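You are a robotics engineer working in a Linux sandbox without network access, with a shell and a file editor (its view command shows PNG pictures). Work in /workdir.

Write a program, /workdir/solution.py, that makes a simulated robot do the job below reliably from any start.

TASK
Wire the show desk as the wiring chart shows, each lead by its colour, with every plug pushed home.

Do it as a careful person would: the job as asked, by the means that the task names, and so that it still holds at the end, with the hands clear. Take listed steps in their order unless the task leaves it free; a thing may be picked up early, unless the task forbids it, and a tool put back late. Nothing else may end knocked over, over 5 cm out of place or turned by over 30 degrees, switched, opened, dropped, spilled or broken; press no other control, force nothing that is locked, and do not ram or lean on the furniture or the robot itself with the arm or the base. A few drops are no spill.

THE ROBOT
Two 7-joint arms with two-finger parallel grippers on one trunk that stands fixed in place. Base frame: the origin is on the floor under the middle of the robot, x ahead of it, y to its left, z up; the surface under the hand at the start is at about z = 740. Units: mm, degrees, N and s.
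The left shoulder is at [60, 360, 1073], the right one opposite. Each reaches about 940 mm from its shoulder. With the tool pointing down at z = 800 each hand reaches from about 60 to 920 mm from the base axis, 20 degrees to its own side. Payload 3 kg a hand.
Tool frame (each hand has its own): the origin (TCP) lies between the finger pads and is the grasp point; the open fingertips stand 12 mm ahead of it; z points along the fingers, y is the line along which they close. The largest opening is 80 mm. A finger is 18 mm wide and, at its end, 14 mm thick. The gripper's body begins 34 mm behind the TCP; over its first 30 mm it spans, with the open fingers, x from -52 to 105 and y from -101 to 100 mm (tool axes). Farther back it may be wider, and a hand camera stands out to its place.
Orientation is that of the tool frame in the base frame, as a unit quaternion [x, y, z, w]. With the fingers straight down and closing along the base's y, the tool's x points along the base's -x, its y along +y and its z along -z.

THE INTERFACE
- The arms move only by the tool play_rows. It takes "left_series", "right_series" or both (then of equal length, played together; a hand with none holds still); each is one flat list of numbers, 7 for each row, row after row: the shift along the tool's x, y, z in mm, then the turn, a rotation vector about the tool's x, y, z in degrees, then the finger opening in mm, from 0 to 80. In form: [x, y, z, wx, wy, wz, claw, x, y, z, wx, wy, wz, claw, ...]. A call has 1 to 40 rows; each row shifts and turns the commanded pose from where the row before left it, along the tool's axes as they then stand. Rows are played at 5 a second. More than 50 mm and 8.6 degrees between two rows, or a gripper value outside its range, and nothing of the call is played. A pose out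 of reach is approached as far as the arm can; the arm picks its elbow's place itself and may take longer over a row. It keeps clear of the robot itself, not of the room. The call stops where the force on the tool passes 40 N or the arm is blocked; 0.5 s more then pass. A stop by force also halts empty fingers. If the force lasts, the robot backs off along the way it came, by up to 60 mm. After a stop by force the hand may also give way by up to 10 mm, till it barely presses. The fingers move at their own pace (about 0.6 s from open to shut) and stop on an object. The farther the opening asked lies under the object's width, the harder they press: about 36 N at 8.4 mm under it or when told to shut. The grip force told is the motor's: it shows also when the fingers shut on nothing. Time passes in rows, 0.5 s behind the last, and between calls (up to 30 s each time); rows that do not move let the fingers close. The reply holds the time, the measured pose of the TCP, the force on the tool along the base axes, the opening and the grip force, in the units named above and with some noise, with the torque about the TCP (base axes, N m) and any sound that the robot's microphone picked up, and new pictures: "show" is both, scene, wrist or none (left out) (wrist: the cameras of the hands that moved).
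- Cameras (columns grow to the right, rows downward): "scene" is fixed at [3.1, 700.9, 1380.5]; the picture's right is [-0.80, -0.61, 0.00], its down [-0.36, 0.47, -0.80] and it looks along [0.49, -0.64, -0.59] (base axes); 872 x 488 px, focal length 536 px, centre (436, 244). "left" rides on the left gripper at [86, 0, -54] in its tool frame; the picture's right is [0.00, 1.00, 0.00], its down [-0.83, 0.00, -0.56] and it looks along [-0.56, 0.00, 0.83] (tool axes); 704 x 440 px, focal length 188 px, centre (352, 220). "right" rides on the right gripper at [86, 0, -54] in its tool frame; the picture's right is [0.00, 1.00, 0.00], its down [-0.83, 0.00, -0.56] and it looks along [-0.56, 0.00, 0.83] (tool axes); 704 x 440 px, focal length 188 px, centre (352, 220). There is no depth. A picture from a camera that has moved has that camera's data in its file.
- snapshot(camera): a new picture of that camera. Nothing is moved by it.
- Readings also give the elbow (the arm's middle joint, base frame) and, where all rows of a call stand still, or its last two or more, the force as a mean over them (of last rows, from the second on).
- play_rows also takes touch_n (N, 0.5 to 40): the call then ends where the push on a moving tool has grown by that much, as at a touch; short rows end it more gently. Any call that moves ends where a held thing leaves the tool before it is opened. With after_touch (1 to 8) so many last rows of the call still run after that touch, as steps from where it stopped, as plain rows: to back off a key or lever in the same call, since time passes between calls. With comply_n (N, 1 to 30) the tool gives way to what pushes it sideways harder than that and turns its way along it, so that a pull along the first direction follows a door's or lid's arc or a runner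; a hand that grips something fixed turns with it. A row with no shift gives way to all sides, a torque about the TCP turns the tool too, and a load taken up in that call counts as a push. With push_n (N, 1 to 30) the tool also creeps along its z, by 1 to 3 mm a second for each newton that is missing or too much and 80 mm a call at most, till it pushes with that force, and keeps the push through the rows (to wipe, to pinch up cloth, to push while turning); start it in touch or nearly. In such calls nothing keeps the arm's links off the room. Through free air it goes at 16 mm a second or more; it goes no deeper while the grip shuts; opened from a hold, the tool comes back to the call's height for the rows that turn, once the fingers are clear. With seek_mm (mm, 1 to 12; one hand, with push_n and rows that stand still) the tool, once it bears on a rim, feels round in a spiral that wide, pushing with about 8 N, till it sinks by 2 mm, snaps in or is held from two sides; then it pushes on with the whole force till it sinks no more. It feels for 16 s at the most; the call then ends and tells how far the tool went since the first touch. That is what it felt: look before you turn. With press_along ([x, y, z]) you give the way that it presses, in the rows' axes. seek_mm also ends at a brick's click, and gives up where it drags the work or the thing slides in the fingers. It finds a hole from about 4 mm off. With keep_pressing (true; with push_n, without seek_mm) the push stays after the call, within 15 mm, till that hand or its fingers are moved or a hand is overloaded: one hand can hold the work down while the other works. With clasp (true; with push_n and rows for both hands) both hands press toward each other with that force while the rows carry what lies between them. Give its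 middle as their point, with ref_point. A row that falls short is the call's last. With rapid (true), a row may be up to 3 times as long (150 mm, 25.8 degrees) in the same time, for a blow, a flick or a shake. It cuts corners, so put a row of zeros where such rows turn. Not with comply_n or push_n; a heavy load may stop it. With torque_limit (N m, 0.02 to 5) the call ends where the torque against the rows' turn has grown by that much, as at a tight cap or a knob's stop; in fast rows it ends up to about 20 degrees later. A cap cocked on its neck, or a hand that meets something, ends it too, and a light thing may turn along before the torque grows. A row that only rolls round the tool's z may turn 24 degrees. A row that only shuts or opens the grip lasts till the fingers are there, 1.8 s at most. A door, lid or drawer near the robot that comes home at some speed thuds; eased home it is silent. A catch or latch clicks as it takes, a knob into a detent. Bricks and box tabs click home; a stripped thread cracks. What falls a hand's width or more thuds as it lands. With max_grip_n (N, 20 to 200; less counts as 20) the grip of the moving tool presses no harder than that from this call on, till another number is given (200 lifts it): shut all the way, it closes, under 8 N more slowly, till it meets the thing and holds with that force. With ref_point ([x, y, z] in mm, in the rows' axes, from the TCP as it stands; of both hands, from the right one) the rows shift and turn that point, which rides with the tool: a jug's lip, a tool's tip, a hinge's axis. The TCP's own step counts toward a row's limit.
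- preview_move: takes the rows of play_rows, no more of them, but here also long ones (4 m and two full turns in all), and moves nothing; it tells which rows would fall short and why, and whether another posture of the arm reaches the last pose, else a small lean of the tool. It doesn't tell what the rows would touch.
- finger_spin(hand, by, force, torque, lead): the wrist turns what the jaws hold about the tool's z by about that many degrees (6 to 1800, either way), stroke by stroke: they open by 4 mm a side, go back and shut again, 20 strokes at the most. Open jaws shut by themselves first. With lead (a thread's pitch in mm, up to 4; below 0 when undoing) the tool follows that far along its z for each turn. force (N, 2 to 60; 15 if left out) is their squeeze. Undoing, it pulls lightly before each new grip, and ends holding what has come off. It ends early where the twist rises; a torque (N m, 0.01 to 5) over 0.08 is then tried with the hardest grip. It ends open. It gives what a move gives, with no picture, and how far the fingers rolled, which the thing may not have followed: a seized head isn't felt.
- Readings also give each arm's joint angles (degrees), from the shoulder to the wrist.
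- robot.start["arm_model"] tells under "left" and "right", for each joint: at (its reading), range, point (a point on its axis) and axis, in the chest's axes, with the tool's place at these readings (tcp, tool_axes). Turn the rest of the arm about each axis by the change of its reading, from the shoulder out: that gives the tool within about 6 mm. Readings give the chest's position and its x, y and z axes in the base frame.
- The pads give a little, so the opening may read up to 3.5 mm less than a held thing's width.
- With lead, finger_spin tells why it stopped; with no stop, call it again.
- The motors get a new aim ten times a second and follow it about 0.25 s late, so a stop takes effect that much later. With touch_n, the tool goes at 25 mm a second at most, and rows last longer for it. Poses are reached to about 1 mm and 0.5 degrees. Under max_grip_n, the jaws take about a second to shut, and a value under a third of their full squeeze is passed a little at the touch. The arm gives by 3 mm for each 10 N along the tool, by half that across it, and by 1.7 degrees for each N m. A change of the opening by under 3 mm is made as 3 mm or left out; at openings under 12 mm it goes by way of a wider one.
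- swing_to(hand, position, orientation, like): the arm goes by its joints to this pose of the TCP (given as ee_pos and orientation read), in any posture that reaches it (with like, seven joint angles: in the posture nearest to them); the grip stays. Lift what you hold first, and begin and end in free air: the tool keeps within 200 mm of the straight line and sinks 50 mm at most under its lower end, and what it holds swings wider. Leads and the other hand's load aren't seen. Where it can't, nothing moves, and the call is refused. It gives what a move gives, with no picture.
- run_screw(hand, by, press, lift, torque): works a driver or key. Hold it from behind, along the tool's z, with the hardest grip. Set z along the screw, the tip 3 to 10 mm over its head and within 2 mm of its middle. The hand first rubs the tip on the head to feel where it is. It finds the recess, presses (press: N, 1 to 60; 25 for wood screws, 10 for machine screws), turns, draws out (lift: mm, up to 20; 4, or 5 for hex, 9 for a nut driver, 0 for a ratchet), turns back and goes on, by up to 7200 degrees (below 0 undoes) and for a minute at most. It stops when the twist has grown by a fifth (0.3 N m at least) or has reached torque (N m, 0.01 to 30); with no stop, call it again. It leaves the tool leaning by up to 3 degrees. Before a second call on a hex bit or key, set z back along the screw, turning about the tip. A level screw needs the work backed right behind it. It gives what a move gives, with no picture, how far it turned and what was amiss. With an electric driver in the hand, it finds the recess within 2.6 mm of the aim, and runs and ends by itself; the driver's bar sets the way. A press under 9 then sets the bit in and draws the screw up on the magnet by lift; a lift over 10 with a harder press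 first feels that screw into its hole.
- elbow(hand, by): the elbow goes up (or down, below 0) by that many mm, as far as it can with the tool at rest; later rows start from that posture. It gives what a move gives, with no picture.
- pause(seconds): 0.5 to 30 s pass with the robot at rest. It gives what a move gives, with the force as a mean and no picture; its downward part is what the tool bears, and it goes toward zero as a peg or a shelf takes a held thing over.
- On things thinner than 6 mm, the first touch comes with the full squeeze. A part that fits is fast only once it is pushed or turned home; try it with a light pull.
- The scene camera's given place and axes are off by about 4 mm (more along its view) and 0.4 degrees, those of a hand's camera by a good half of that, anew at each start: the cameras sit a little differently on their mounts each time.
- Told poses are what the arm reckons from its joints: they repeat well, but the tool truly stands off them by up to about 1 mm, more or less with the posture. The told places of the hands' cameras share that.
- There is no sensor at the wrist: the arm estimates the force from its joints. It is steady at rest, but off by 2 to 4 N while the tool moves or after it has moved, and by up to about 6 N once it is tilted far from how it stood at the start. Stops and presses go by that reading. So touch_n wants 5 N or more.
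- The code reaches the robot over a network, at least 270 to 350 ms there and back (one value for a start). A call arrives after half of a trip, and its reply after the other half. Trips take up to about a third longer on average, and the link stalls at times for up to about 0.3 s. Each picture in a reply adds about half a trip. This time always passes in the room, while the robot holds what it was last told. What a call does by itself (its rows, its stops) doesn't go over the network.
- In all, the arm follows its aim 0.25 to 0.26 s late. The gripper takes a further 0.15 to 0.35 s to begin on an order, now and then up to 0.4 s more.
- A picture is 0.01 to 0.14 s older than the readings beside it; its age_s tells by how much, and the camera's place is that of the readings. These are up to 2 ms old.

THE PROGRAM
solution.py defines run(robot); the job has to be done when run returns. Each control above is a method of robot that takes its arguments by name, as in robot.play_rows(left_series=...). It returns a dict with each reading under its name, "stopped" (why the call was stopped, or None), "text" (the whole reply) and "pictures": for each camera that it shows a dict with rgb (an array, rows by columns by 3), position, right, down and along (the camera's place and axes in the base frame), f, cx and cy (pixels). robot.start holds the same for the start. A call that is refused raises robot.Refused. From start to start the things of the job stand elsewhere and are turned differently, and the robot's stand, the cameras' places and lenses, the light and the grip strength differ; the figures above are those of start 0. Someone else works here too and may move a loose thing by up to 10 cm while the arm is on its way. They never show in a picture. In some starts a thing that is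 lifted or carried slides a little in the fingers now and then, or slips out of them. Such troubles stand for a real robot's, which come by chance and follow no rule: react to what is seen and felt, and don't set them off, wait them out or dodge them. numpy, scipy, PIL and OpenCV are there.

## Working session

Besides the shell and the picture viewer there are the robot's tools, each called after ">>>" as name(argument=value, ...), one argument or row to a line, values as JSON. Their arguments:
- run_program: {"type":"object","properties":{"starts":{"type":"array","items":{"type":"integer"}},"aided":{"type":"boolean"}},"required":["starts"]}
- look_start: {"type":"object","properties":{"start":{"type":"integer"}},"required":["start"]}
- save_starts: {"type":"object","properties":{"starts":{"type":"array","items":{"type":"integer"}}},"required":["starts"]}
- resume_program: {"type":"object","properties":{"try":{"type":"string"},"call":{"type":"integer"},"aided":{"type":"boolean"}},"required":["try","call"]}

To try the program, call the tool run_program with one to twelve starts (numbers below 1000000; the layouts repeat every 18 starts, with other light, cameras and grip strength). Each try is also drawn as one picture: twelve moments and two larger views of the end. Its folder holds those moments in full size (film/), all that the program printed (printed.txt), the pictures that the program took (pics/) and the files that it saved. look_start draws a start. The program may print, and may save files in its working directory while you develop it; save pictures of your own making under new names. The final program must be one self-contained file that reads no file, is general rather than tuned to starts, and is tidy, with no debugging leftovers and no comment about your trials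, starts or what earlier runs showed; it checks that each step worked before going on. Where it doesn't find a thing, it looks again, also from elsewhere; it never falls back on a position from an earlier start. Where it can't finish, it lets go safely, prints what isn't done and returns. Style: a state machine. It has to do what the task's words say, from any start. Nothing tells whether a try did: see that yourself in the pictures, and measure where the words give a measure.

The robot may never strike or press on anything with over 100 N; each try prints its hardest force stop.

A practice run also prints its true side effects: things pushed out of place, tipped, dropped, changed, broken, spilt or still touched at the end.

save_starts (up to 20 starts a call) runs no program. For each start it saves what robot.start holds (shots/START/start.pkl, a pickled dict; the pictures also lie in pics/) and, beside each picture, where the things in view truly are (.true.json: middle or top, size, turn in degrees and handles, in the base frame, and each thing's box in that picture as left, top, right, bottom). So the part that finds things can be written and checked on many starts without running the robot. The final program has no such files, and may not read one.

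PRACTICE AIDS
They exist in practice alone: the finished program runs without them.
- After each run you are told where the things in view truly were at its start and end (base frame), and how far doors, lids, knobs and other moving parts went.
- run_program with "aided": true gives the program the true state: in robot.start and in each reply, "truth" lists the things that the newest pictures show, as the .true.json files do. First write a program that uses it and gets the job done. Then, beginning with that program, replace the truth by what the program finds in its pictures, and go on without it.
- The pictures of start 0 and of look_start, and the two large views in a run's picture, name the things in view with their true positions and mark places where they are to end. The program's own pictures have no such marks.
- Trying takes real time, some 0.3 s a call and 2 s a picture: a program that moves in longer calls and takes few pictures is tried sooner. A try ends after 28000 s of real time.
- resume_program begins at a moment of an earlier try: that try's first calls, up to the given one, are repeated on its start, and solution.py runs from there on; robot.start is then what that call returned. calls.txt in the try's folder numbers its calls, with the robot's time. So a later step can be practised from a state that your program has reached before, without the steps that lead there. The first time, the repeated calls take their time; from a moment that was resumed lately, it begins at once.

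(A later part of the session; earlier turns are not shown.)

```bash
cd /workdir && cat src/f_grasp.py src/g_order.py src/m_arm.py
```

```text
# ---------------------------------------------------------------------------------- grasps

PAD, FINGER, FINGERTIP = 9.0, 14.0, 12.0    # a finger's half width, its thickness, its end past the TCP
TILT, GRIP_BACK = 8.0, 3.0                  # the usual grasp: the TCP lies this far behind a body's middle
ON_THE_TABLE, OVER_A_CORD = 1.2, 5.4        # heights of the fingertips
CORD_GAP = 14.0

HAND_POINTS = np.vstack([
    box([-21, 21], np.linspace(-102, 102, 35), [-34]),
    box([-26, 26], np.linspace(-102, 102, 35), [-50, -90]),
    box([-52], [-30, 0, 30], [-47, -80]),
    box([70, 105], [-16, 16], [-35, -50]),
])


@dataclass
class Grasp:
    tool: Pose
    gap: float
    cost: float = 0.0
    path: tuple = ()                # for a tug: the tool's poses as it draws the cord along


def reach_down(point, yaw, tilt=TILT, tips=ON_THE_TABLE):
    """The tool over this point, with its fingertips at the height tips."""
    c, s, _ = heading(tilt)
    return tool_at(point[0], point[1], tips + FINGERTIP * c + PAD * s, yaw, tilt)


def usual_grasp(plug):
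    return reach_down(plug.pose.out([-GRIP_BACK, 0, 0]), plug.pose.yaw)


def hand_room(tool, gap):
    """The least distance of the hand from the devices and from what stands on them or out of them."""
    fingers = tool.out(box([-PAD, PAD], np.array([-1, 1]) * (gap / 2 + FINGER), [-8, FINGERTIP]))
    x, _, z = tool.out(HAND_POINTS).T
    steps = ((-BODY - BOOT, SOCKET_HEIGHT + 5), (0.0, DEVICE_HEIGHT + 3), (42.0, DEVICE_HEIGHT + 100))
    return min(-fingers[:, 0].max(), *(np.maximum(front - x, z - top).min() for front, top in steps))


def finger_room(tool, gap, points):
    """How far these points stay from the fingers and the space between them, all the way down."""
    lowest = tool.out([PAD, 0, FINGERTIP])
    x, y, z = level(*lowest, facing(tool)).into(points).T
    slant = np.clip(z, 0, None) * np.tan(np.radians(-tool.pitch))
    room = outside(x, y, -slant, 2 * PAD, gap / 2 + FINGER + np.clip(z - 22, 0, 17))
    return room[z > -CORD_RADIUS - 0.5].min(initial=np.inf)


def over_plug(plug, points):
    """How far each point lies outside the plug's body and tip, seen from above."""
    x, y, _ = plug.pose.into(points).T
    return np.minimum(outside(x, y, -BODY / 2, BODY / 2, plug.kind.width / 2),
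                      outside(x, y, 0, BODY / 2 + plug.kind.tip, 3.5))


def hindrance(plug, points, blur=2.0):
    """How likely things at these points are to bar the fingers from this plug, from 0 to 1."""
    x, y, _ = plug.pose.into(points).T
    beside = expit(-outside(x, y, -BODY / 2, 7, plug.kind.width / 2 + 20) / blur)
    over = expit(-(over_plug(plug, points) + 1) / blur)
    return np.maximum(over, beside * np.where(points[:, 2] > 8, 1.0, 0.3)).max(initial=0.0)


def plan_grasp(plug, cords, solids):
    """The best way to take this plug and nothing else, clear of the cords and solids; or None."""
    kind = plug.kind
    cords, solids = (points[np.hypot(*(points - plug.pose.p)[:, :2].T) < 70] for points in (cords, solids))
    if abs(plug.pose.yaw) > 110 or (over_plug(plug, cords[cords[:, 2] > plug.pose.p[2] - 2]) < -1).any():
        return None
    choices = ([(skew, abs(skew) / 60) for skew in range(-30, 31, 6)],
               [(TILT, 0.0), (12.0, 0.05), (16.0, 0.12)],
               [(GRIP_BACK, 0.0), (7.0, 0.1), (0.0, 0.1)],
               [(ON_THE_TABLE, 0.0), (OVER_A_CORD, 0.4 if kind.round else 0.3)],
               [(9.0, 0.0), (5.5, 0.08)])
    options = sorted((sum(cost for _, cost in option), *(value for value, _ in option))
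                     for option in itertools.product(*choices))
    for cost, skew, tilt, back, tips, slack in options:
        c, s, _ = heading(abs(skew))
        gap = (kind.width + 2 * PAD * s) / c + slack
        tips = max(tips, plug.pose.p[2] - kind.height / 2)
        tool = reach_down(plug.pose.out([-back, 0, 0]), plug.pose.yaw + skew, tilt, tips)
        if (cost < 0.8 and finger_room(tool, gap, cords) > 0.5 and finger_room(tool, gap, solids) > 2
                and hand_room(tool, gap) > 4):
            return Grasp(tool, gap, cost)
    return None


def plan_tug(plug, cords, solids, anchor):
    """How to draw a plug that can't be gripped to a free place by its cord; or None.

    anchor: where the lead's other end is.
    """
    reach = 170.0
    others = np.vstack([*cords.around(plug, reach).values(), solids])
    others = others[np.hypot(*(others - plug.pose.p)[:, :2].T) < reach + 150]
    aloft = others[others[:, 2] > 12]
    options = []
    for k, spot in list(enumerate(cords.trace(plug, reach)))[2::2]:
        tool = reach_down(spot.p, wrap(spot.yaw, 180.0))
        if (hand_room(tool, CORD_GAP) < 5 or finger_room(tool, CORD_GAP, others) < 1
                or finger_room(tool, CORD_GAP, np.vstack([solids, plug.top()])) < 4):
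            continue
        link = (spot.p - plug.pose.p)[:2]
        for angle, distance in itertools.product(range(-80, 81, 20), (35, 55, 80, 110)):
            moves = []
            for gone in np.linspace(0, distance, 5)[1:]:
                lag = 2 * np.arctan(np.tan(np.radians(angle) / 2) * np.exp(-gone / np.linalg.norm(link)))
                hand = spot.p + gone * heading(bearing(link) + angle)
                moves.append(level(*hand, angle - np.degrees(lag)) @ level(*-spot.p))
            drawn = Plug(plug.colour, moves[-1] @ plug.pose)
            slack = CORD_LENGTH - 5 * k - np.linalg.norm(hand - anchor)
            if hand[0] > -270 and slack > 40 and hand_room(usual_grasp(drawn), 30) > 12:
                cost = hindrance(drawn, others, 5.0) + distance / 800 + k / 120 + abs(drawn.pose.yaw) / 250
                options.append((cost, tool, moves))
    best = None
    for cost, tool, moves in sorted(options, key=lambda option: option[0]):
        if best and cost > best.cost:
            break
        path = tuple((move @ tool).shifted([0, 0, 7.0]) for move in moves)
        if any(hand_room(pose, CORD_GAP) < 5 or finger_room(pose, CORD_GAP, solids) < 3 for pose in path):
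            continue
        cost += 0.3 * any(finger_room(pose, 5.0, aloft) < 0 for pose in path)
        cost += 0.1 * sum((over_plug(Plug(plug.colour, move @ plug.pose), others) < 0).any() for move in moves)
        if best is None or cost < best.cost:
            best = Grasp(tool, CORD_GAP, cost, path)
    return best


# ---------------------------------------------------------------------------------- the order

@dataclass(eq=False)
class End:
    """A socket that the chart wants filled, and the plug that is meant for it."""
    colour: str
    name: str
    arm: 'Arm'
    y: float
    plug: Plug = None               # as last seen
    partner: 'End' = None
    home: bool = False
    tries: int = 0
    set_aside: int = 0
    missed: bool = False            # the last grasp failed

    @property
    def seat(self):
        """The pose of a plug that is home."""
        return level(-BODY / 2, self.y, SOCKET_HEIGHT)

    @property
    def pose(self):
        return self.plug.pose if self.plug else self.seat

    @property
    def in_socket(self):
        return self.plug is not None and np.linalg.norm(self.plug.pose.p - self.seat.p) < 12


class Planner:
    """Weighs the orders in which the loose plugs could go in by how many get covered on the way."""

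    def __init__(self, ends, loose, cords):
        self.ends, self.loose, self.cords = ends, loose, cords
        self.around = {end: cords[end.arm].around(end.plug) for end in loose}
        nothing = np.zeros((0, 3))
        self.by_panel = {end: plan_grasp(end.plug, nothing, nothing) for end in loose}
        self.grasps = {end: plan_grasp(end.plug, np.vstack(list(self.around[end].values())), self.solids(end))
                       for end in loose}

    def solids(self, end):
        """The points of all plugs but this end's."""
        return np.vstack([np.zeros((0, 3))] + [other.plug.top() for other in self.ends if other.plug and other is not end])

    def bend(self, end, poses):
        """The y of a lead's bend once its ends are at these poses."""
        pair = (end, end.partner)
        points = self.cords[end.arm].points[end.colour]
        if all(poses[e].p[2] == SOCKET_HEIGHT or e.home for e in pair) or not len(points):
            return np.mean([poses[e].p[1] for e in pair])
        far = sum(np.linalg.norm(points - e.pose.p, axis=1) for e in pair)
        y = points[np.abs(far - min(far.max(), CORD_LENGTH + 30)).argmin(), 1]
        for e in pair:
            forward, sideways, _ = poses[e].p - e.pose.p
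            y += 0.5 * sideways + 0.3 * forward * np.sign(e.y - e.partner.y)
        return y

    def risks(self, colour, moved):
        """How much this lead hinders each loose plug, once the ends in moved have these poses."""
        pair = [end for end in self.ends if end.colour == colour]
        poses = {end: moved.get(end, end.pose) for end in pair}
        tops = {end: Plug(colour, poses[end]).top() for end in pair}
        guessed = any(end in moved for end in pair)
        if guessed:
            cord, blur = guess_cord(*poses.values(), self.bend(pair[0], poses))
        risks = []
        for end in self.loose:
            plug = Plug(end.colour, moved.get(end, end.pose))
            if guessed:
                far = np.linalg.norm(cord - plug.pose.p, axis=1) > 70 if end in pair else slice(None)
                risk = hindrance(plug, cord[far], blur[far])
            else:
                risk = hindrance(plug, self.around[end][colour])
            risks.append(max(risk, hindrance(plug, np.vstack([tops[other] for other in pair if other is not end]))))
        return np.array(risks)

    def costs(self, aside):
        """For each loose end, the cost of the best order that begins with it.

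        aside: the poses to which plugs are moved beforehand, by their ends.
        """
        count = len(self.loose)
        sets, bits = np.arange(1 << count), np.arange(count)[:, None]
        done = sets >> bits & 1
        step = np.zeros(done.shape)
        for colour in COLOURS:
            own = [k for k, end in enumerate(self.loose) if end.colour == colour]
            for state in itertools.product((0, 1), repeat=len(own)):
                seated = {self.loose[k]: self.loose[k].seat for k, flag in zip(own, state) if flag}
                step[:, (done[own].T == state).all(axis=1)] += self.risks(colour, {**aside, **seated})[:, None]
        for k, end in enumerate(self.loose):
            if end not in aside:
                step[k] += self.by_panel[end].cost if self.by_panel[end] else 1.0
            if not aside:
                step[k, 0] = self.grasps[end].cost if self.grasps[end] else 1.0
        step = np.minimum(step, 1.0) * (1 + 0.05 * done.sum(axis=0))
        for k, end in enumerate(self.loose):
            if end.partner in self.loose:       # the first end to move drags the other along
                forward, sideways, _ = end.seat.p - aside.get(end, end.pose).p
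                inward = sideways * np.sign(end.partner.y - end.y)
                drag = forward / 400 + max(inward / 400, -inward / 1000)
                step[k] += drag * (1 - done[self.loose.index(end.partner)])
        to_go = np.zeros(len(sets))
        for _ in self.loose:
            total = np.where(done, np.inf, step + to_go[sets | 1 << bits])
            to_go = np.append(total.min(axis=0)[:-1], 0.0)
        return dict(zip(self.loose, total[:, 0]))

    def free_spots(self, end):
        """The poses on the table where this end's plug could be laid down, nearest first."""
        points = np.vstack([*self.around[end].values(), self.solids(end)])
        spots = [level(x, end.pose.p[1] + y, end.plug.kind.height / 2)
                 for x in (-70, -100, -135, -170, -205) for y in range(-100, 101, 20)]
        spots = [spot for spot in spots if hindrance(Plug(end.colour, spot), points) < 0.05
                 and np.linalg.norm(spot.p - end.partner.pose.p) < 0.7 * CORD_LENGTH]
        return sorted(spots, key=lambda spot: np.linalg.norm(spot.p - end.pose.p))

    def next_move(self, arm):
        """The end to take next, and where to lay its plug aside (None: it goes into its socket).

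        arm: the one that is at work, and goes on where it is all the same.
        """
        costs = self.costs({})
        first = min(costs, key=lambda end: costs[end] + 0.05 * (end.arm is not arm) + 0.1 * end.tries)
        best = (costs[first], first, None)
        for end, risk in zip(self.loose, self.risks(first.colour, {first: first.seat})):
            if end is not first and risk > 0.4 and self.grasps[first] and self.grasps[end] and end.set_aside < 2:
                for spot in self.free_spots(end)[:24]:
                    shift = spot.p - end.pose.p
                    cost = 0.3 + self.grasps[end].cost + np.linalg.norm(shift) / 600 + max(shift[0], 0) / 400
                    cost += min(self.costs({end: spot}).values())
                    best = min(best, (cost, end, spot), key=lambda move: move[0])
        return best[1:]


# ---------------------------------------------------------------------------------- the arms

SHOULDER = np.array([60.0, 360.0, 1073.0])      # the left one, in the base frame
HOVER_Z, CARRY_Z, TRAVEL_Z, SURVEY_Z = 63.0, 75.0, 140.0, 160.0     # heights of the TCP
UPRIGHT = [0.0, 0.0, 0.0, 130.0, 0.0, 60.0, 0.0]    # joint angles with the elbow over the shoulder


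class Arm:
    """One arm: its last reading, the pose it was last told, and moves to poses in its frame."""

    def __init__(self, robot, name):
        self.robot, self.name = robot, name
        self.side = 1 if name == 'left' else -1
        self.frame = level(0, 0, TABLE_HEIGHT)      # the desk frame as this arm reckons it
        self.mount = np.zeros(6)                    # the error of its camera's mount
        self._note(robot.start)
        self.aim, self.grip = self.pose, min(self.gap, 80.0)

    def _note(self, reply):
        self.reply = reply
        self.pose = self.frame.inverse() @ Pose(np.array(reply[self.name + '_ee_pos'], float),
                                                Rotation.from_quat(reply[self.name + '_orientation']).as_matrix())
        self.gap = float(reply[self.name + '_finger_gap'])

    def _arrive(self, reply, end):
        """Notes the reply to a move that was to lead to the pose end; True if nothing stopped it."""
        self._note(reply)
        shift, angle = self.off_by(end)
        self.aim = self.pose if reply['stopped'] or shift > 2.5 or angle > 1.0 else end
        return not reply['stopped']

    def shift_frame(self, origin):
        """Takes this pose as the origin of the desk frame from now on."""
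        self.frame = self.frame @ origin
        self.pose, self.aim = origin.inverse() @ self.pose, origin.inverse() @ self.aim

    def off_by(self, pose):
        """How far the tool stands from this pose, in mm and in degrees."""
        return (np.linalg.norm(pose.p - self.pose.p),
                np.degrees(Rotation.from_matrix(pose.R.T @ self.pose.R).magnitude()))

    def corrected(self, pose):
        """The aim that brings the tool to this nearby pose, given how far it stands off its aim now."""
        return pose.shifted(self.aim.p - self.pose.p)

    def reaches(self, tool):
        """Whether this pose lies far enough from the shoulder for the elbow to stay upright."""
        x, y, z = (self.frame @ tool).out([0, 0, -207]) - SHOULDER * [1, self.side, 1]
        return np.hypot(np.hypot(x, y) - 88, z) > 225

    def play(self, rows, end, **options):
        """Plays rows that lead to the pose end; True if nothing stopped them."""
        series = {self.name + '_series': [float(x) for row in rows for x in row]}
        return self._arrive(self.robot.play_rows(**series, **options), end)

    def swing(self, pose):
        """Goes through free air by the joints, since straight moves let the elbow drift aside."""
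        goal = self.frame @ pose
        try:
            reply = self.robot.swing_to(hand=self.name, position=goal.p.tolist(), like=UPRIGHT,
                                        orientation=Rotation.from_matrix(goal.R).as_quat().tolist())
        except self.robot.Refused:
            return self.move(pose)
        return self._arrive(reply, pose)

    def move(self, *poses, grip=None, step=40.0, rest=0, look=False, **options):
        """Goes through these poses in straight lines; True if nothing stopped it."""
        self.grip = self.grip if grip is None else float(np.clip(grip, 0, 80))
        rows, ends, here = [], [], self.aim
        for pose in poses:
            spin = Rotation.from_matrix(here.R.T @ pose.R).as_rotvec(degrees=True)
            count = int(np.ceil(max(np.linalg.norm(pose.p - here.p) / step, np.linalg.norm(spin) / 7, 1)))
            shift = (pose.p - here.p) / count
            for _ in range(count):
                change = np.concatenate([shift @ here.R, spin / count])
                here = here.nudged(change)
                rows.append([*change, self.grip])
                ends.append(here)
        for _ in range(max(rest, int(look))):
            rows.append([0.0] * 6 + [self.grip])
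            ends.append(here)
        for first in range(0, len(rows), 40):
            last = min(first + 40, len(rows))
            if look and last == len(rows):
                options['show'] = 'wrist'
            if not self.play(rows[first:last], ends[last - 1], **options):
                return False
        return True

    def feel(self, *poses, force=9.0, **options):
        """Goes slowly through these poses and stops at a touch; True if there was none."""
        return self.move(*poses, step=10.0, touch_n=force, **options)

    def view(self):
        """The picture of this hand's camera as it stands now."""
        picture = (self.reply.get('pictures') or {}).get(self.name)
        if picture is None:
            picture = self.robot.snapshot(camera=self.name)['pictures'][self.name]
        return View(picture, self.frame, self.pose, self.gap, self.mount)

    def look(self, pose, swing=True):
        """The picture from this pose, with the fingers out of the way."""
        if swing:
            self.swing(pose)
        self.move(pose, grip=80, look=True)
        return self.view()

    def rise(self, z):
        """Goes straight up to at least this height."""
        if self.aim.p[2] < z:
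            self.move(self.aim.at_height(z), step=20.0)

    def park(self):
        rest = tool_at(-120.0, 370.0 * self.side, 300.0)
        if self.off_by(rest)[0] > 10:
            self.rise(SURVEY_Z)
            self.swing(rest)
```

```bash
cd /workdir && cat src/p_job.py
```

```text
# ---------------------------------------------------------------------------------- the job

MAX_TRIES = 8


class Job:
    """The state machine: each state is a method that returns the next one, or None at the end."""

    def __init__(self, robot):
        self.robot = robot
        self.arms = [Arm(robot, name) for name in ('left', 'right')]
        self.arm = None             # the arm that is out over the desk
        self.chart = None
        self.ends = []
        self.cords = {}             # what each arm's last survey showed
        self.fresh = set()          # the arms whose survey is newer than the last handling
        self.searches = 0           # surveys in a row that missed a plug
        self.planner = None
        self.end = None             # the end in hand, with its grasp and where to lay it down
        self.grasp = self.spot = None
        self.held = None            # the pose of the held plug in the tool's frame
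        self.pushes = 0

    def run(self):
        state = self.find_desk
        while state:
            try:
                state = state()
            except self.robot.Refused as refusal:
                print(f'A move was refused: {refusal}')
                state = {self.finish: None, self.give_up: self.finish}.get(state, self.give_up)
        if not self.ends:
            print('Not done: no lead is plugged in.')
        for end in self.ends:
            if not end.home:
                print(f'Not done: the {end.colour} plug is not home in the {end.name}.')

    def use(self, arm):
        """Makes room for this arm."""
        if arm is not self.arm:
            self.arms[self.arms.index(arm) - 1].park()
            self.arm = arm
        return arm

    # ------------------------------------------------------------------ the desk and its chart

    def find_desk(self):
        row = find_row([arm.view() for arm in self.arms])
        for x in (420.0, 560.0):
            row = row or find_row([arm.look(tool_at(x, 220.0 * arm.side, 340.0)) for arm in self.arms])
        if row is None:
            print('The devices were not found.')
            return None
        for arm in self.arms:
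            arm.shift_frame(row)
        return self.find_chart

    def find_chart(self):
        for x, y, z, tilt in ((-90, 20, 340, 42), (-130, 60, 310, 40), (-130, -20, 380, 30), (-70, -40, 300, 45)):
            self.chart = read_chart(self.use(self.arms[y < 0]).look(tool_at(x, y, z, tilt=tilt), swing=False))
            if self.chart:
                return self.find_sockets
        print('The chart could not be read.')
        return self.finish

    def find_sockets(self):
        left, right = self.arms
        views = {left: [], right: []}
        for shift in (0, 25, -25):
            found = {}
            for arm in (left, right):
                self.use(arm).swing(tool_at(-110, 0, 210, tilt=10))
                for y, yaw in ((20, 0), (110, 28), (130, -28), (290, -28), (340, 6), (310, 24)):
                    x, aside, _ = -105 * heading(yaw * arm.side)
                    spot = tool_at(x, arm.side * y + aside + shift, 105, arm.side * yaw, 22)
                    views[arm].append(arm.look(spot, swing=False))
                arm.move(tool_at(-100, arm.pose.p[1], SURVEY_Z))
                found[arm] = measure_sockets(views[arm])
            if all(found.values()) and self.assign_sockets({arm: found[arm][2] for arm in found}):
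                for arm, (mount, origin, _) in found.items():
                    arm.mount = mount
                    arm.shift_frame(origin)
                return self.survey
        print('The sockets were not found.')
        return self.finish

    def assign_sockets(self, found):
        """Makes the ends from the sockets that each arm saw; False unless they are all there."""
        left, right = self.arms
        ys = [*found[left], *(y for y in found[right] if y < found[left][-1] - 15)]
        if len(ys) != MIXER_PORTS + DEVICE_PORTS:
            return False
        first = int(np.argmin([np.ptp(np.diff(ys[k:k + MIXER_PORTS])) for k in range(DEVICE_PORTS + 1)]))
        mixer, devices = ys[first:first + MIXER_PORTS], ys[:first] + ys[first + MIXER_PORTS:]
        if np.ptp(np.diff(mixer)) > 8:
            return False
        for colour, (on_mixer, on_device) in self.chart.items():
            arm = left if on_device < first else right
            pair = []
            for name, y in (('mixer', mixer[on_mixer]), ('device', devices[on_device])):
                own = min(found[arm], key=lambda other: abs(other - y))
                pair.append(End(colour, name, arm, own if abs(own - y) < 8 else y))
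            pair[0].partner, pair[1].partner = pair[1], pair[0]
            self.ends += pair
        return True

    # ------------------------------------------------------------------ looking and choosing

    def survey(self):
        """Looks over this arm's half of the desk: which plugs are home, and where the rest lie."""
        arm = self.arm
        dx, dy = ((0, 0), (-30, 60), (-15, -60))[self.searches % 3]
        spots = [tool_at(x + dx, (y + dy) * arm.side, SURVEY_Z, tilt=-18) for x, y in ((-45, 70), (-150, 215), (-45, 360))]
        if arm.off_by(spots[0])[0] > arm.off_by(spots[-1])[0]:
            spots.reverse()
        arm.rise(CARRY_Z + 15)
        views = [arm.look(spot) for spot in spots]
        area = Area(arm.side)
        self.cords[arm] = Cords(views, area)
        ends = [end for end in self.ends if end.arm is arm]
        for end in ends:
            self.check_socket(views, end)
        for colour in COLOURS:
            empty = sorted((end for end in ends if end.colour == colour and not end.plug), key=lambda end: end.y)
            plugs = [plug for plug in find_plugs(views, colour, area) if not self.is_shadow(plug)] if empty else []
            plugs = sorted(plugs[:len(empty)], key=lambda plug: plug.pose.p[1])
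            if 0 < len(plugs) < len(empty):
                empty = [min(empty, key=lambda end: abs(end.y - plugs[0].pose.p[1]))]
            for end, plug in zip(empty, plugs):
                end.plug = plug
        self.cords[arm].drop_shadows([end.plug for end in self.ends if end.plug and end.colour == 'black'])
        if self.searches < 2 and any(not end.plug and end.tries < MAX_TRIES for end in ends):
            self.searches += 1
            return self.survey
        self.searches = 0
        self.fresh.add(arm)
        return self.choose

    def is_shadow(self, plug):
        """Whether what looks like a black plug lies where a coloured one leaves no room for it."""
        return plug.colour == 'black' and plug.pose.p[2] < 12 and any(
            over_plug(end.plug, plug.pose.p) < 5
            for end in self.ends if end.plug and end.colour != 'black' and not end.in_socket)

    @staticmethod
    def check_socket(views, end):
        """Notes whether this end's socket has its plug in it, and whether that is home."""
        end.plug = None
        if end.tries:
            plug = fit_plug(views, end.colour, end.seat, IN_SOCKET)
            clear = plug.match > 0.7
            if body_share(views, plug) > 0.5 and (clear or end.home):
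                end.plug = plug if clear else Plug(end.colour, end.seat)
        end.home = end.home and end.plug is not None and end.plug.pose.p[0] > end.seat.p[0] - 2.0

    def choose(self):
        todo = [end for end in self.ends if not end.home and end.tries < MAX_TRIES]
        stale = [arm for arm in self.arms if arm not in (self.cords if todo else self.fresh)]
        if stale:
            self.use(stale[0])
            return self.survey
        if not todo:
            return self.finish
        self.planner = Planner(self.ends, [end for end in todo if end.plug], self.cords)
        urgent = [end for end in todo if end.in_socket]
        if urgent or not self.planner.loose:
            end, self.spot = (urgent or todo)[0], None
        else:
            end, self.spot = self.planner.next_move(self.arm)
        if self.use(end.arm) not in self.fresh:
            return self.survey
        self.end, self.grasp = end, self.planner.grasps.get(end)
        end.tries += 1
        if self.grasp is None or end.missed:
            self.grasp = self.plan_rescue(end) or self.grasp
        if self.grasp is None:
            return self.choose
        self.fresh.clear()
        return self.tug if self.grasp.path else self.pick

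    def plan_rescue(self, end):
        """A tug for a plug that can't be gripped or, along its cord, for one that can't be seen."""
        cords, plug = self.cords[end.arm], end.plug
        if plug is None:
            path = cords.trace(end.partner.plug, CORD_LENGTH + 40) if end.partner.plug else []
            if len(path) < 20:
                return None
            plug = Plug(end.colour, path[-1].nudged([-BODY / 2, 0, KINDS[end.colour].height / 2, 0, 0, 0]))
        return plan_tug(plug, cords, self.planner.solids(end), end.partner.pose.p)

    # ------------------------------------------------------------------ handling

    def hover(self, **options):
        arm, tool = self.arm, self.grasp.tool
        x, y, z = tool.p
        return (arm.swing(tool_at(np.clip(x, -150, -60), y, TRAVEL_Z, facing(tool), -8)) and
                arm.move(tool.at_height(max(HOVER_Z, z + 30)), grip=self.grasp.gap, step=30.0, rest=2, **options))

    def close(self):
        """Feels down to the grasp and shuts the fingers; False if something was in their way."""
        arm, tool = self.arm, self.grasp.tool
        arm.feel(arm.corrected(tool))
        if arm.pose.p[2] > tool.p[2] + 3.0:
            return False
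        return arm.move(grip=0, rest=2)

    def tug(self):
        arm = self.arm
        self.end.missed = False
        if self.hover() and self.close() and 1.0 < arm.gap < 2 * CORD_RADIUS + 1.5:
            arm.feel(arm.aim.shifted([0, 0, 7.0]), *self.grasp.path, self.grasp.path[-1].shifted([0, 0, -5.0]))
        return self.let_go

    def pick(self):
        arm, end, plug = self.arm, self.end, self.end.plug
        if not self.hover(look=True):
            return self.survey
        seen = fit_plug([arm.view()], plug.colour, plug.pose, UNDER_HAND)
        if seen.match < 0.5 or np.linalg.norm(seen.pose.p - plug.pose.p) > 3.5:
            return self.survey
        end.missed = not self.close() or abs(arm.gap - (plug.kind.width - 1.1)) > 1.2
        if end.missed:
            return self.let_go
        ahead = (plug.pose.p - arm.pose.p) @ heading(plug.pose.yaw)
        fingers = level(*arm.pose.p[:2], plug.pose.p[2], facing(arm.pose))
        self.held = arm.pose.inverse() @ fingers.nudged([ahead, 0, 0, 0, -plug.pose.pitch, 0])
        self.pushes = 0
        return self.push if end.in_socket else self.lift

    def holding(self):
        return self.arm.gap > KINDS[self.end.colour].width - 4

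    def see_held(self):
        """Updates where the plug sits in the fingers; False unless it could go in like that."""
        arm, colour = self.arm, self.end.colour
        view = arm.view()
        pads = [arm.pose.out(box([-PAD - 1, PAD + 1], side * np.array([0, FINGER]) + side * arm.gap / 2, [-11, 13]))
                for side in (-1, 1)]
        view.open = ~view.stencil(*pads) if colour == 'black' else np.ones_like(view.open)
        plug = fit_plug([view], colour, arm.pose @ self.held, IN_HAND, 8.0)
        self.held = arm.pose.inverse() @ plug.pose
        home = self.tool_for(0.0)
        return self.holding() and plug.match > 0.6 and -5 < -home.pitch < 24 and hand_room(home, arm.gap) > 1

    def tool_for(self, standoff):
        """The tool's pose that holds the plug square before its socket, this far from home."""
        return self.end.seat.shifted([-standoff, 0, 0]) @ self.held.inverse()

    def standoff(self):
        return self.end.seat.p[0] - (self.arm.pose @ self.held).p[0]

    def lift(self):
        arm = self.arm
        arm.move(arm.aim.shifted(-8 * heading(facing(arm.aim))).at_height(CARRY_Z), step=15.0)
        if not self.holding():
            return self.let_go
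        return self.lay_down if self.spot else self.carry

    def carry(self):
        """Takes the plug to before its socket and looks at it there, with the bare table behind it."""
        there = self.arm.move(tool_at(-110, self.end.y, CARRY_Z + 5, tilt=-25), step=20.0, look=True)
        return self.line_up if there and self.see_held() and self.pushes < 3 else self.lay_down

    def line_up(self):
        arm, tip = self.arm, KINDS[self.end.colour].tip
        before = self.tool_for(tip + 6)
        if not (arm.move(before.at_height(CARRY_Z), step=20.0) and arm.feel(before, force=12.0) and self.holding()):
            return self.lay_down
        arm.move(arm.corrected(self.tool_for(tip + 3)), rest=1)
        return self.push

    def push(self):
        arm, end, tip = self.arm, self.end, KINDS[self.end.colour].tip
        self.pushes += 1
        arm.play([[0.0] * 7] * 10, arm.aim, push_n=30, seek_mm=2 + 2 * self.pushes, press_along=arm.pose.R[0].tolist())
        snapped = 'snap' in arm.reply['text']
        if not snapped and self.holding() and self.standoff() < tip - 3:
            arm.feel(arm.aim.shifted([self.standoff() + 7, 0, 0]), force=35.0)
            snapped = 'snap' in arm.reply['text']
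        end.home = self.standoff() < (4.0 if snapped else 1.0)
        if end.home or not self.holding():
            return self.let_go
        arm.move(arm.aim.shifted([self.standoff() - tip - 6, 0, 0]), step=8.0)
        return self.lift

    def lay_down(self):
        arm, end = self.arm, self.end
        if self.holding():
            end.set_aside += self.spot is not None
            spots = [self.spot] if self.spot else self.planner.free_spots(end)
            tool = usual_grasp(Plug(end.colour, spots[0] if spots else level(-120, arm.pose.p[1], 0)))
            arm.rise(CARRY_Z)
            arm.move(tool.at_height(CARRY_Z), step=20.0)
            arm.feel(tool.at_height(max(tool.p[2], min(self.grasp.tool.p[2], tool.p[2] + 4)) + 0.5))
        return self.let_go

    def let_go(self):
        arm = self.arm
        if arm.grip == 0:
            arm.move(grip=max(arm.gap + 6, CORD_GAP), rest=2)
        arm.rise(CARRY_Z + 15)
        return self.survey

    def give_up(self):
        if self.arm and self.arm.grip == 0:
            self.spot = None
            self.lay_down()
            self.let_go()
        return self.finish

    def finish(self):
        for arm in self.arms:
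            arm.park()
        return None


def run(robot):
    Job(robot).run()
```

```bash
cd /workdir && cat dbg_log.py dbg_job.py lg.sh lg2.sh dev.py sv.py cm.py kin.py; ls runs | tail -30; cat exp_elbow.py
```

```text
import json as _json, sys as _sys, time as _time
_view0=Arm.view
TAG=['']
def _view(self):
    v=_view0(self)
    cam=self.frame@v.told
    with open('views.jsonl','a') as f:
        f.write(_json.dumps(dict(hand=self.name,tag=TAG[0],t=self.reply['time_s'],cam=cam.p.tolist(),along=cam.R[:,2].tolist(),p=v.tool.p.tolist(),R=v.tool.R.tolist(),gap=v.gap,mount=list(map(float,self.mount)),
            frame=[*self.frame.p.tolist(),self.frame.yaw],truth=[t for t in self.reply.get('truth',[]) if 'plug' in t['name']]))+'\n')
    NV[0]+=1
    return v
NV=[0]; NC=[0]
Arm.view=_view

def _log(*a):
    with open('log.txt','a') as f: f.write(' '.join(str(x) for x in a)+'\n')
np.set_printoptions(precision=1,suppress=True,linewidth=200)
_play0=Arm._arrive
def _play(self,reply,end):
    ok=_play0(self,reply,end)
    extra=[l for l in self.reply['text'].split('\n') if l.startswith(('heard','the ','stopped')) ]
    extra=[e.replace('the commanded pose is now the measured one','').replace('tool went since the first touch','').replace('it sank and bears again, or is held from two sides','sank')[:130] for e in extra]
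    if extra: _log('     !',self.reply['time_s'],self.pose.p,'F',self.reply[self.name+'_force'],'gap',self.gap,extra)
    elif self.off_by(end)[0]>3 or self.off_by(end)[1]>2: _log('     ! short',self.reply['time_s'],self.pose.p,np.array(self.off_by(end)))
    return ok
Arm._arrive=_play
_note0=Arm._note
def _note(self,reply):
    _note0(self,reply)
    with open('joints.txt','a') as f: f.write(f"{reply['time_s']} {self.name[0]} {TAG[0].split(' ')[0]} {np.array(reply[self.name+'_ee_pos']).round()} t{-self.pose.pitch:.0f} y{facing(self.pose):.0f} q {np.array(reply[self.name+'_joint angles']).round()} e {np.array(reply[self.name+'_elbow']).round()}\n".replace('. ',' ').replace('.]',']'))
Arm._note=_note
_fit0=fit_plug
def fit_plug(views,colour,guess,freedom,*a,**k):
    r=_fit0(views,colour,guess,freedom,*a,**k)
    d=guess.inverse()@r.pose
    if freedom is IN_HAND or freedom is UNDER_HAND:
        _log('     fit','hand' if freedom is IN_HAND else 'hover',d.p,Rotation.from_matrix(d.R).as_rotvec(degrees=True),'m %.2f'%r.match,'v',NV[0]-1)
    if freedom is IN_SOCKET: SEAT.append(f'{colour[:3]}{d.p[0]:+.1f}/{r.match:.2f}/{body_share(views,r):.2f}')
    return r
SEAT=[]
def _nm(e): return ('K' if e.colour=='black' else e.colour[0].upper())+e.name[0]
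def _run(self):
    state=self.find_desk; n=0
    while state:
        name=state.__name__; TAG[0]=name+(' '+_nm(self.end) if self.end else ''); t0=_time.process_time()
        state=state(); a=self.arm; n+=1
        s=f"{a.reply['time_s'] if a else 0} {name}"
        if name=='find_chart': s+=f' {self.chart}'
        if name=='find_sockets': s+=' '+' '.join(f'{x.frame.p} {x.frame.yaw:.2f} {x.mount}' for x in self.arms)+' '+' '.join(f'{_nm(e)}{e.y:.1f}' for e in self.ends)
        if name=='survey':
            s+=f' v{NV[0]-3} '+' '.join(f'{_nm(e)}'+('=' if e.home else f'({e.plug.pose.p[0]:.0f},{e.plug.pose.p[1]:.0f},{e.plug.pose.p[2]:.1f},{e.plug.pose.yaw:.0f},{e.plug.match:.2f})' if e.plug else '?') for e in self.ends if e.arm is a)+' | '+' '.join(SEAT); SEAT.clear()
        if name=='choose' and state in (self.pick,self.tug,self.choose):
            g=self.grasp; P=self.planner
            s+=f' {_nm(self.end)} try{self.end.tries}'+(f' ASIDE {self.spot.p}' if self.spot else '')
            if g: s+=f' at {g.tool.p} yaw {facing(g.tool):.0f} tilt {-g.tool.pitch:.0f} gap {g.gap:.0f} cost {g.cost:.2f}'+(f' TUG to {g.path[-1].p}' if g.path else '')
            s+=' | '+' '.join(f'{_nm(e)}:'+(f'{x.cost:.1f}' if x else 'X') for e,x in P.grasps.items() if not x or x.cost>0)
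        if name in ('pick','push','tug','lay_down'): s+=f' tcp {a.pose.p} yaw {facing(a.pose):.1f} tilt {-a.pose.pitch:.1f} gap {a.gap}'
        if name=='push': s+=f' standoff {self.standoff():.1f}'
        if name in ('survey','choose'): s+=f' cpu {_time.process_time()-t0:.1f}'
        if not (name in('lift','carry','line_up','let_go') and state.__name__ in ('carry','line_up','push','survey')): _log(s,'->',state.__name__ if state else None)
        if n>400: break
    left=[_nm(e) for e in self.ends if not e.home]
    _log('END',left); print('left:',left)
Job.run=_run
#!/bin/bash
# compact log: lg.sh run [from to]
grep -v -e 'fit hover' -e 'choose cpu' -e 'find_' runs/$1/log.txt | sed -E -e 's/ cpu [0-9.]*//' -e 's/stopped in row [0-9]+ \((left|right) hand\)//' -e 's/,(1\.00|0\.9[0-9])\)/)/g' -e 's/ \| ([a-z]{3}[-+][0-9.]+\/[0-9.]+\/[0-9.]+ ?)* *->/ ->/' -e 's/ -> (choose|pick|lift|let_go)$//' -e 's/the force on the tool changed by as much as was asked.*/TOUCH/' -e 's/ +/ /g' | awk -v a=${2:-0} -v b=${3:-99999} '{t=($1 ~ /^[0-9.]+$/)?$1:t; if(t>=a && t<=b) print}' | cut -c1-220
#!/bin/bash
# very compact log
./lg.sh "$@" | grep -v -e ' pick tcp.*gap [0-9.]*$' -e "heard: snap" -e 'push tcp.*standoff -\?[01]\.[0-9]$' -e 'fit hand.* m \(1.00\|0.[89]\)' -e 'leant' | sed -E -e 's/ at \[[^]]*\]//' -e 's/ gap [0-9]+ cost 0.00//' -e 's/ tilt 8 / /' -e 's/ survey v/ v/' -e 's/ choose / > /' -e 's/ [A-Z][md]=//g' | cut -c1-180
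import glob,os,pickle,json,sys,time
src=''.join(open(f).read() for f in sorted(glob.glob('/workdir/src/[a-y]_*.py')))
exec(compile(src,'src','exec'))
from PIL import Image
def start_views(s):
    d=pickle.load(open(f'/workdir/shots/{s}/start.pkl','rb'))
    F=level(0,0,740)
    return [View(d['pictures'][h],F,F.inverse()@Pose(np.array(d[h+'_ee_pos']),Rotation.from_quat(d[h+'_orientation']).as_matrix()),d[h+'_finger_gap'],np.zeros(6)) for h in ('left','right')]
CAMR=np.array([[0,1,0],[-0.8275,0,-0.5615],[-0.5615,0,0.8275]]).T
def file_view(png,gap=80,mount=np.zeros(6)):
    d=json.load(open(png[:-4]+'.json')); d['rgb']=np.array(Image.open(png).convert('RGB'))
    R=np.column_stack([d[k] for k in ('right','down','along')])@CAMR.T
    return View(d,Pose(np.array(d['position'])-R@CAMERA_IN_TOOL,R),gap,mount)
def u8(v): return np.ascontiguousarray(np.clip(v.rgb,0,255).astype(np.uint8))
def poly(im,px,col=(255,0,255),closed=True,s=1):
    cv2.polylines(im,[np.round(((np.clip(px,-3000,3000)+.5)*s-.5)*16).astype(np.int32)],closed,col,1,cv2.LINE_AA,shift=4)
def sheet(ims,out,cols=3,rot=True,scale=1):
    ims=[np.ascontiguousarray(i[::-1,::-1]) if rot else i for i in ims]
    if scale!=1: ims=[cv2.resize(i,None,fx=scale,fy=scale,interpolation=cv2.INTER_AREA if scale<1 else cv2.INTER_CUBIC) for i in ims]
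    h=max(i.shape[0] for i in ims);w=max(i.shape[1] for i in ims)
    M=np.zeros((h*((len(ims)+cols-1)//cols),w*min(cols,len(ims)),3),np.uint8)
    for k,i in enumerate(ims): M[(k//cols)*h:(k//cols)*h+i.shape[0],(k%cols)*w:(k%cols)*w+i.shape[1]]=i
    Image.fromarray(M).save(out)
def run_views(run):
    run=f'/workdir/runs/{run}'
    pics=[(f[:-5]+'.png',json.load(open(f))) for f in sorted(glob.glob(run+'/pics/*.json')) if 'true' not in f]
    out=[];k0=0
    for l in open(run+'/views.jsonl'):
        m=json.loads(l)
        c=[k for k,(f,j) in enumerate(pics) if m['hand'] in f and np.allclose(j['position'],m['cam'],atol=.06) and np.allclose(j['along'],m['along'],atol=3e-4)]
        c2=[k for k in c if k>=k0] or c[-1:]
        if not c2: out.append(m); continue
        k=c2[0]; k0=k+1
        m['png']=pics[k][0]; m['json']=pics[k][1]; out.append(m)
    return out
def mview(m,mount=None):
    d=dict(m['json']); d['rgb']=np.array(Image.open(m['png']).convert('RGB'))
    return View(d,level(*m['frame']),Pose(np.array(m['p']),np.array(m['R'])),m['gap'],np.array(m['mount']) if mount is None else mount)
np.set_printoptions(precision=1,suppress=True,linewidth=200)
def draw_plug(im,v,pl,s=1,col=(255,0,255)):
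    for P in (body_points(pl.kind),BOOT_POINTS,tip_points(pl.kind)): poly(im,v.outline(pl.pose.out(P)),col,s=s)
PAL=dict(yellow=(255,255,0),green=(0,200,0),red=(255,0,0),orange=(255,130,0),black=(0,0,0),blue=(0,80,255))
def paint_im(p):
    im=np.full(p.grey.shape+(3,),200,np.uint8)
    for c,m in p.masks.items(): im[m]=PAL[c]
    return im
def true_plug(t):
    c=t['name'].split()[0]; y=t['yaw']+90
    return Plug(c,Pose(np.array(t['centre'])+heading(y)*(t['size'][2]/2-KINDS[c].tip-14),turn('Z',y)))
def ortho(views,area,z=2.2,s=2):
    xs=np.arange(10,-330,-1./s);ys=np.arange(area.ys[-1],area.ys[0],-1./s)
    P=np.stack(np.broadcast_arrays(xs[:,None],ys,z),-1)
    best=np.zeros(P.shape[:2]+(3,),np.float32);bd=np.full(P.shape[:2],1e9)
    for v in views:
        d=np.hypot(*(P-v.camera.p)[...,:2].transpose(2,0,1))+1e4*~v.sees(P); k=d<bd
        best[k]=v.sample(v.rgb,P)[k]; bd[k]=d[k]
    f=lambda p:np.stack([(ys[0]-np.asarray(p)[...,1])*s,(xs[0]-np.asarray(p)[...,0])*s],-1)
    return np.ascontiguousarray(np.clip(best*1.15,0,255).astype(np.uint8)),f
def cords_im(views,side,s=1.5):
    A=Area(side);C=Cords(views,A);im,f=ortho(views,A,s=s); im2=np.full_like(im,225)
    for c,P in C.points.items():
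        for p,q in zip(P,f(P)):
            col=np.array(PAL[c],float); 
            if p[2]>8: col=col*.45+np.array([255,0,255])*.55 if c=='black' else col*.55
            cv2.rectangle(im2,(int(q[0])-1,int(q[1])-1),(int(q[0])+1,int(q[1])+1),col.tolist(),-1)
    return im,im2,C,f
# usage: sv.py run out idx... [-c cols -s scale]
import sys,argparse
from dev import *
a=argparse.ArgumentParser();a.add_argument('run');a.add_argument('out');a.add_argument('idx',nargs='+',type=int);a.add_argument('-c',type=int,default=3);a.add_argument('-s',type=float,default=1);a.add_argument('--crop',default=None)
a=a.parse_args()
V=run_views(a.run)
ims=[]
for i in a.idx:
    im=np.ascontiguousarray(u8(mview(V[i]))[::-1,::-1])
    if a.crop:
        l,t,r,b=map(int,a.crop.split(',')); im=np.ascontiguousarray(im[t:b,l:r])
    if a.s!=1: im=cv2.resize(im,None,fx=a.s,fy=a.s,interpolation=cv2.INTER_AREA if a.s<1 else cv2.INTER_CUBIC)
    cv2.putText(im,f"{i} {V[i]['t']} {V[i]['tag']}",(3,12),0,0.42,(255,0,255),1,cv2.LINE_AA)
    ims.append(im)
sheet(ims,a.out,a.c,rot=False)
from dev import *
ims=[]
for a in sys.argv[2:]:
    run,i=a.split(':');i=int(i);V=run_views(run);views=[mview(m) for m in V[i:i+3]]
    im,im2,C,f=cords_im(views,1 if V[i]['hand']=='left' else -1,1.2); cv2.putText(im,a,(3,12),0,.45,(255,0,255),1); ims+=[im,im2]
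sheet(ims,sys.argv[1],2,rot=False)
from dev import *
def model(s,h): 
    d=pickle.load(open(f'/workdir/shots/{s}/start.pkl','rb')); return d['arm_model'][h]
def fk(m,q):
    T=Pose(np.zeros(3),np.eye(3)); pts=[]
    for a,p,ax,qq in zip(m['at'],m['point'],m['axis'],q):
        pts.append(T.out(p)+[0,0,1073])
        R=Rotation.from_rotvec(np.array(ax)/np.linalg.norm(ax)*(qq-a),degrees=True).as_matrix(); p=np.array(p)
        T=T@Pose(p-R@p,R)
    return (T@Pose(np.array(m['tcp']),np.array(m['tool_axes']).T)).shifted([0,0,1073]),pts
def ik(m,pose,like):
    lo,hi=np.array(m['range']).T
    def r(q):
        T,_=fk(m,q); return np.r_[T.p-pose.p,5*Rotation.from_matrix(pose.R.T@T.R).as_rotvec(degrees=True),0.01*(q-like)]
    f=least_squares(r,np.array(like,float),bounds=(lo+1,hi-1)); return f.x,np.linalg.norm(f.fun[:6])
if __name__=='__main__':
    m=model(0,'right'); like=np.array([0,0,0,130,0,60,0.])
    for yaw in (0,40,-40):
      print('yaw',yaw)
      for x in (280,320,360,400,500,630):
        row=[]
        for y in (-450,-360,-260,-150,0):
            q,e=ik(m,tool_at(x,y,754,yaw,8),like); _,pts=fk(m,q)
            row.append(f'e{e:.0f} {q[0]:4.0f},{q[2]:4.0f},{q[3]:3.0f},{q[4]:4.0f},{q[5]:3.0f} y{pts[3][1]:.0f}')
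        print(x,' | '.join(row))
    ims=[]
    for s in (0,6,14):
        v=start_views(s)[1]; xs=np.arange(900,100,-2.);ys=np.arange(0,-1000,-2.)
        P=np.stack(np.broadcast_arrays(xs[:,None],ys,0.),-1); im=np.ascontiguousarray(v.sample(v.rgb,P).astype(np.uint8))
        for y in range(0,1000,100): cv2.line(im,(y//2,380),(y//2,400),(255,0,255)); cv2.putText(im,str(y),(y//2,375),0,.35,(255,0,255))
        ims.append(im)
    sheet(ims,'v/a.png',3,rot=False)
002_start0
003_start0
004_start0
004_start10
004_start13
004_start6
004_start7
004_start8
005_start0
005_start4
005_start8
006_start0
006_start14
006_start4
006_start8
007_start0
007_start1
007_start2
007_start3
007_start4
007_start5
007_start6
007_start7
007_start8
008_start0
008_start7
009_start0
009_start6

def run(robot):
    J=Job(robot); J.find_desk(); J.find_chart(); J.find_sockets()
    for arm in J.arms[::-1]:
        TAG[0]='use'; J.use(arm); s=arm.side
        for k,(px,py,sy,yaw) in enumerate(((-150,100,250,20),(-150,250,100,-30),(-160,330,350,0),(-150,40,-20,30),(-100,330,90,-45),(-100,330,350,45))):
            TAG[0]='survey'
            sp=[tool_at(x,y*s,SURVEY_Z,tilt=-18) for x,y in ((-45,70),(-150,215),(-45,360))]
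            if arm.off_by(sp[0])[0]>arm.off_by(sp[-1])[0]: sp.reverse()
            for p in sp: arm.swing(p)
            if k==0: _log(arm.reply['text'][-500:])
            TAG[0]='pick'; J.grasp=Grasp(tool_at(px,py*s,14,yaw,8),30); J.hover(); arm.move(tool_at(px,py*s,35,yaw,8),step=30)
            TAG[0]='carry'; arm.move(tool_at(px,py*s,75,yaw,8),tool_at(-110,sy*s,80,0,-25),step=20)
            TAG[0]='line'; arm.move(tool_at(-60,sy*s,75,0,8),tool_at(-60,sy*s,45,0,8),step=20); arm.rise(90)
    J.finish()
```

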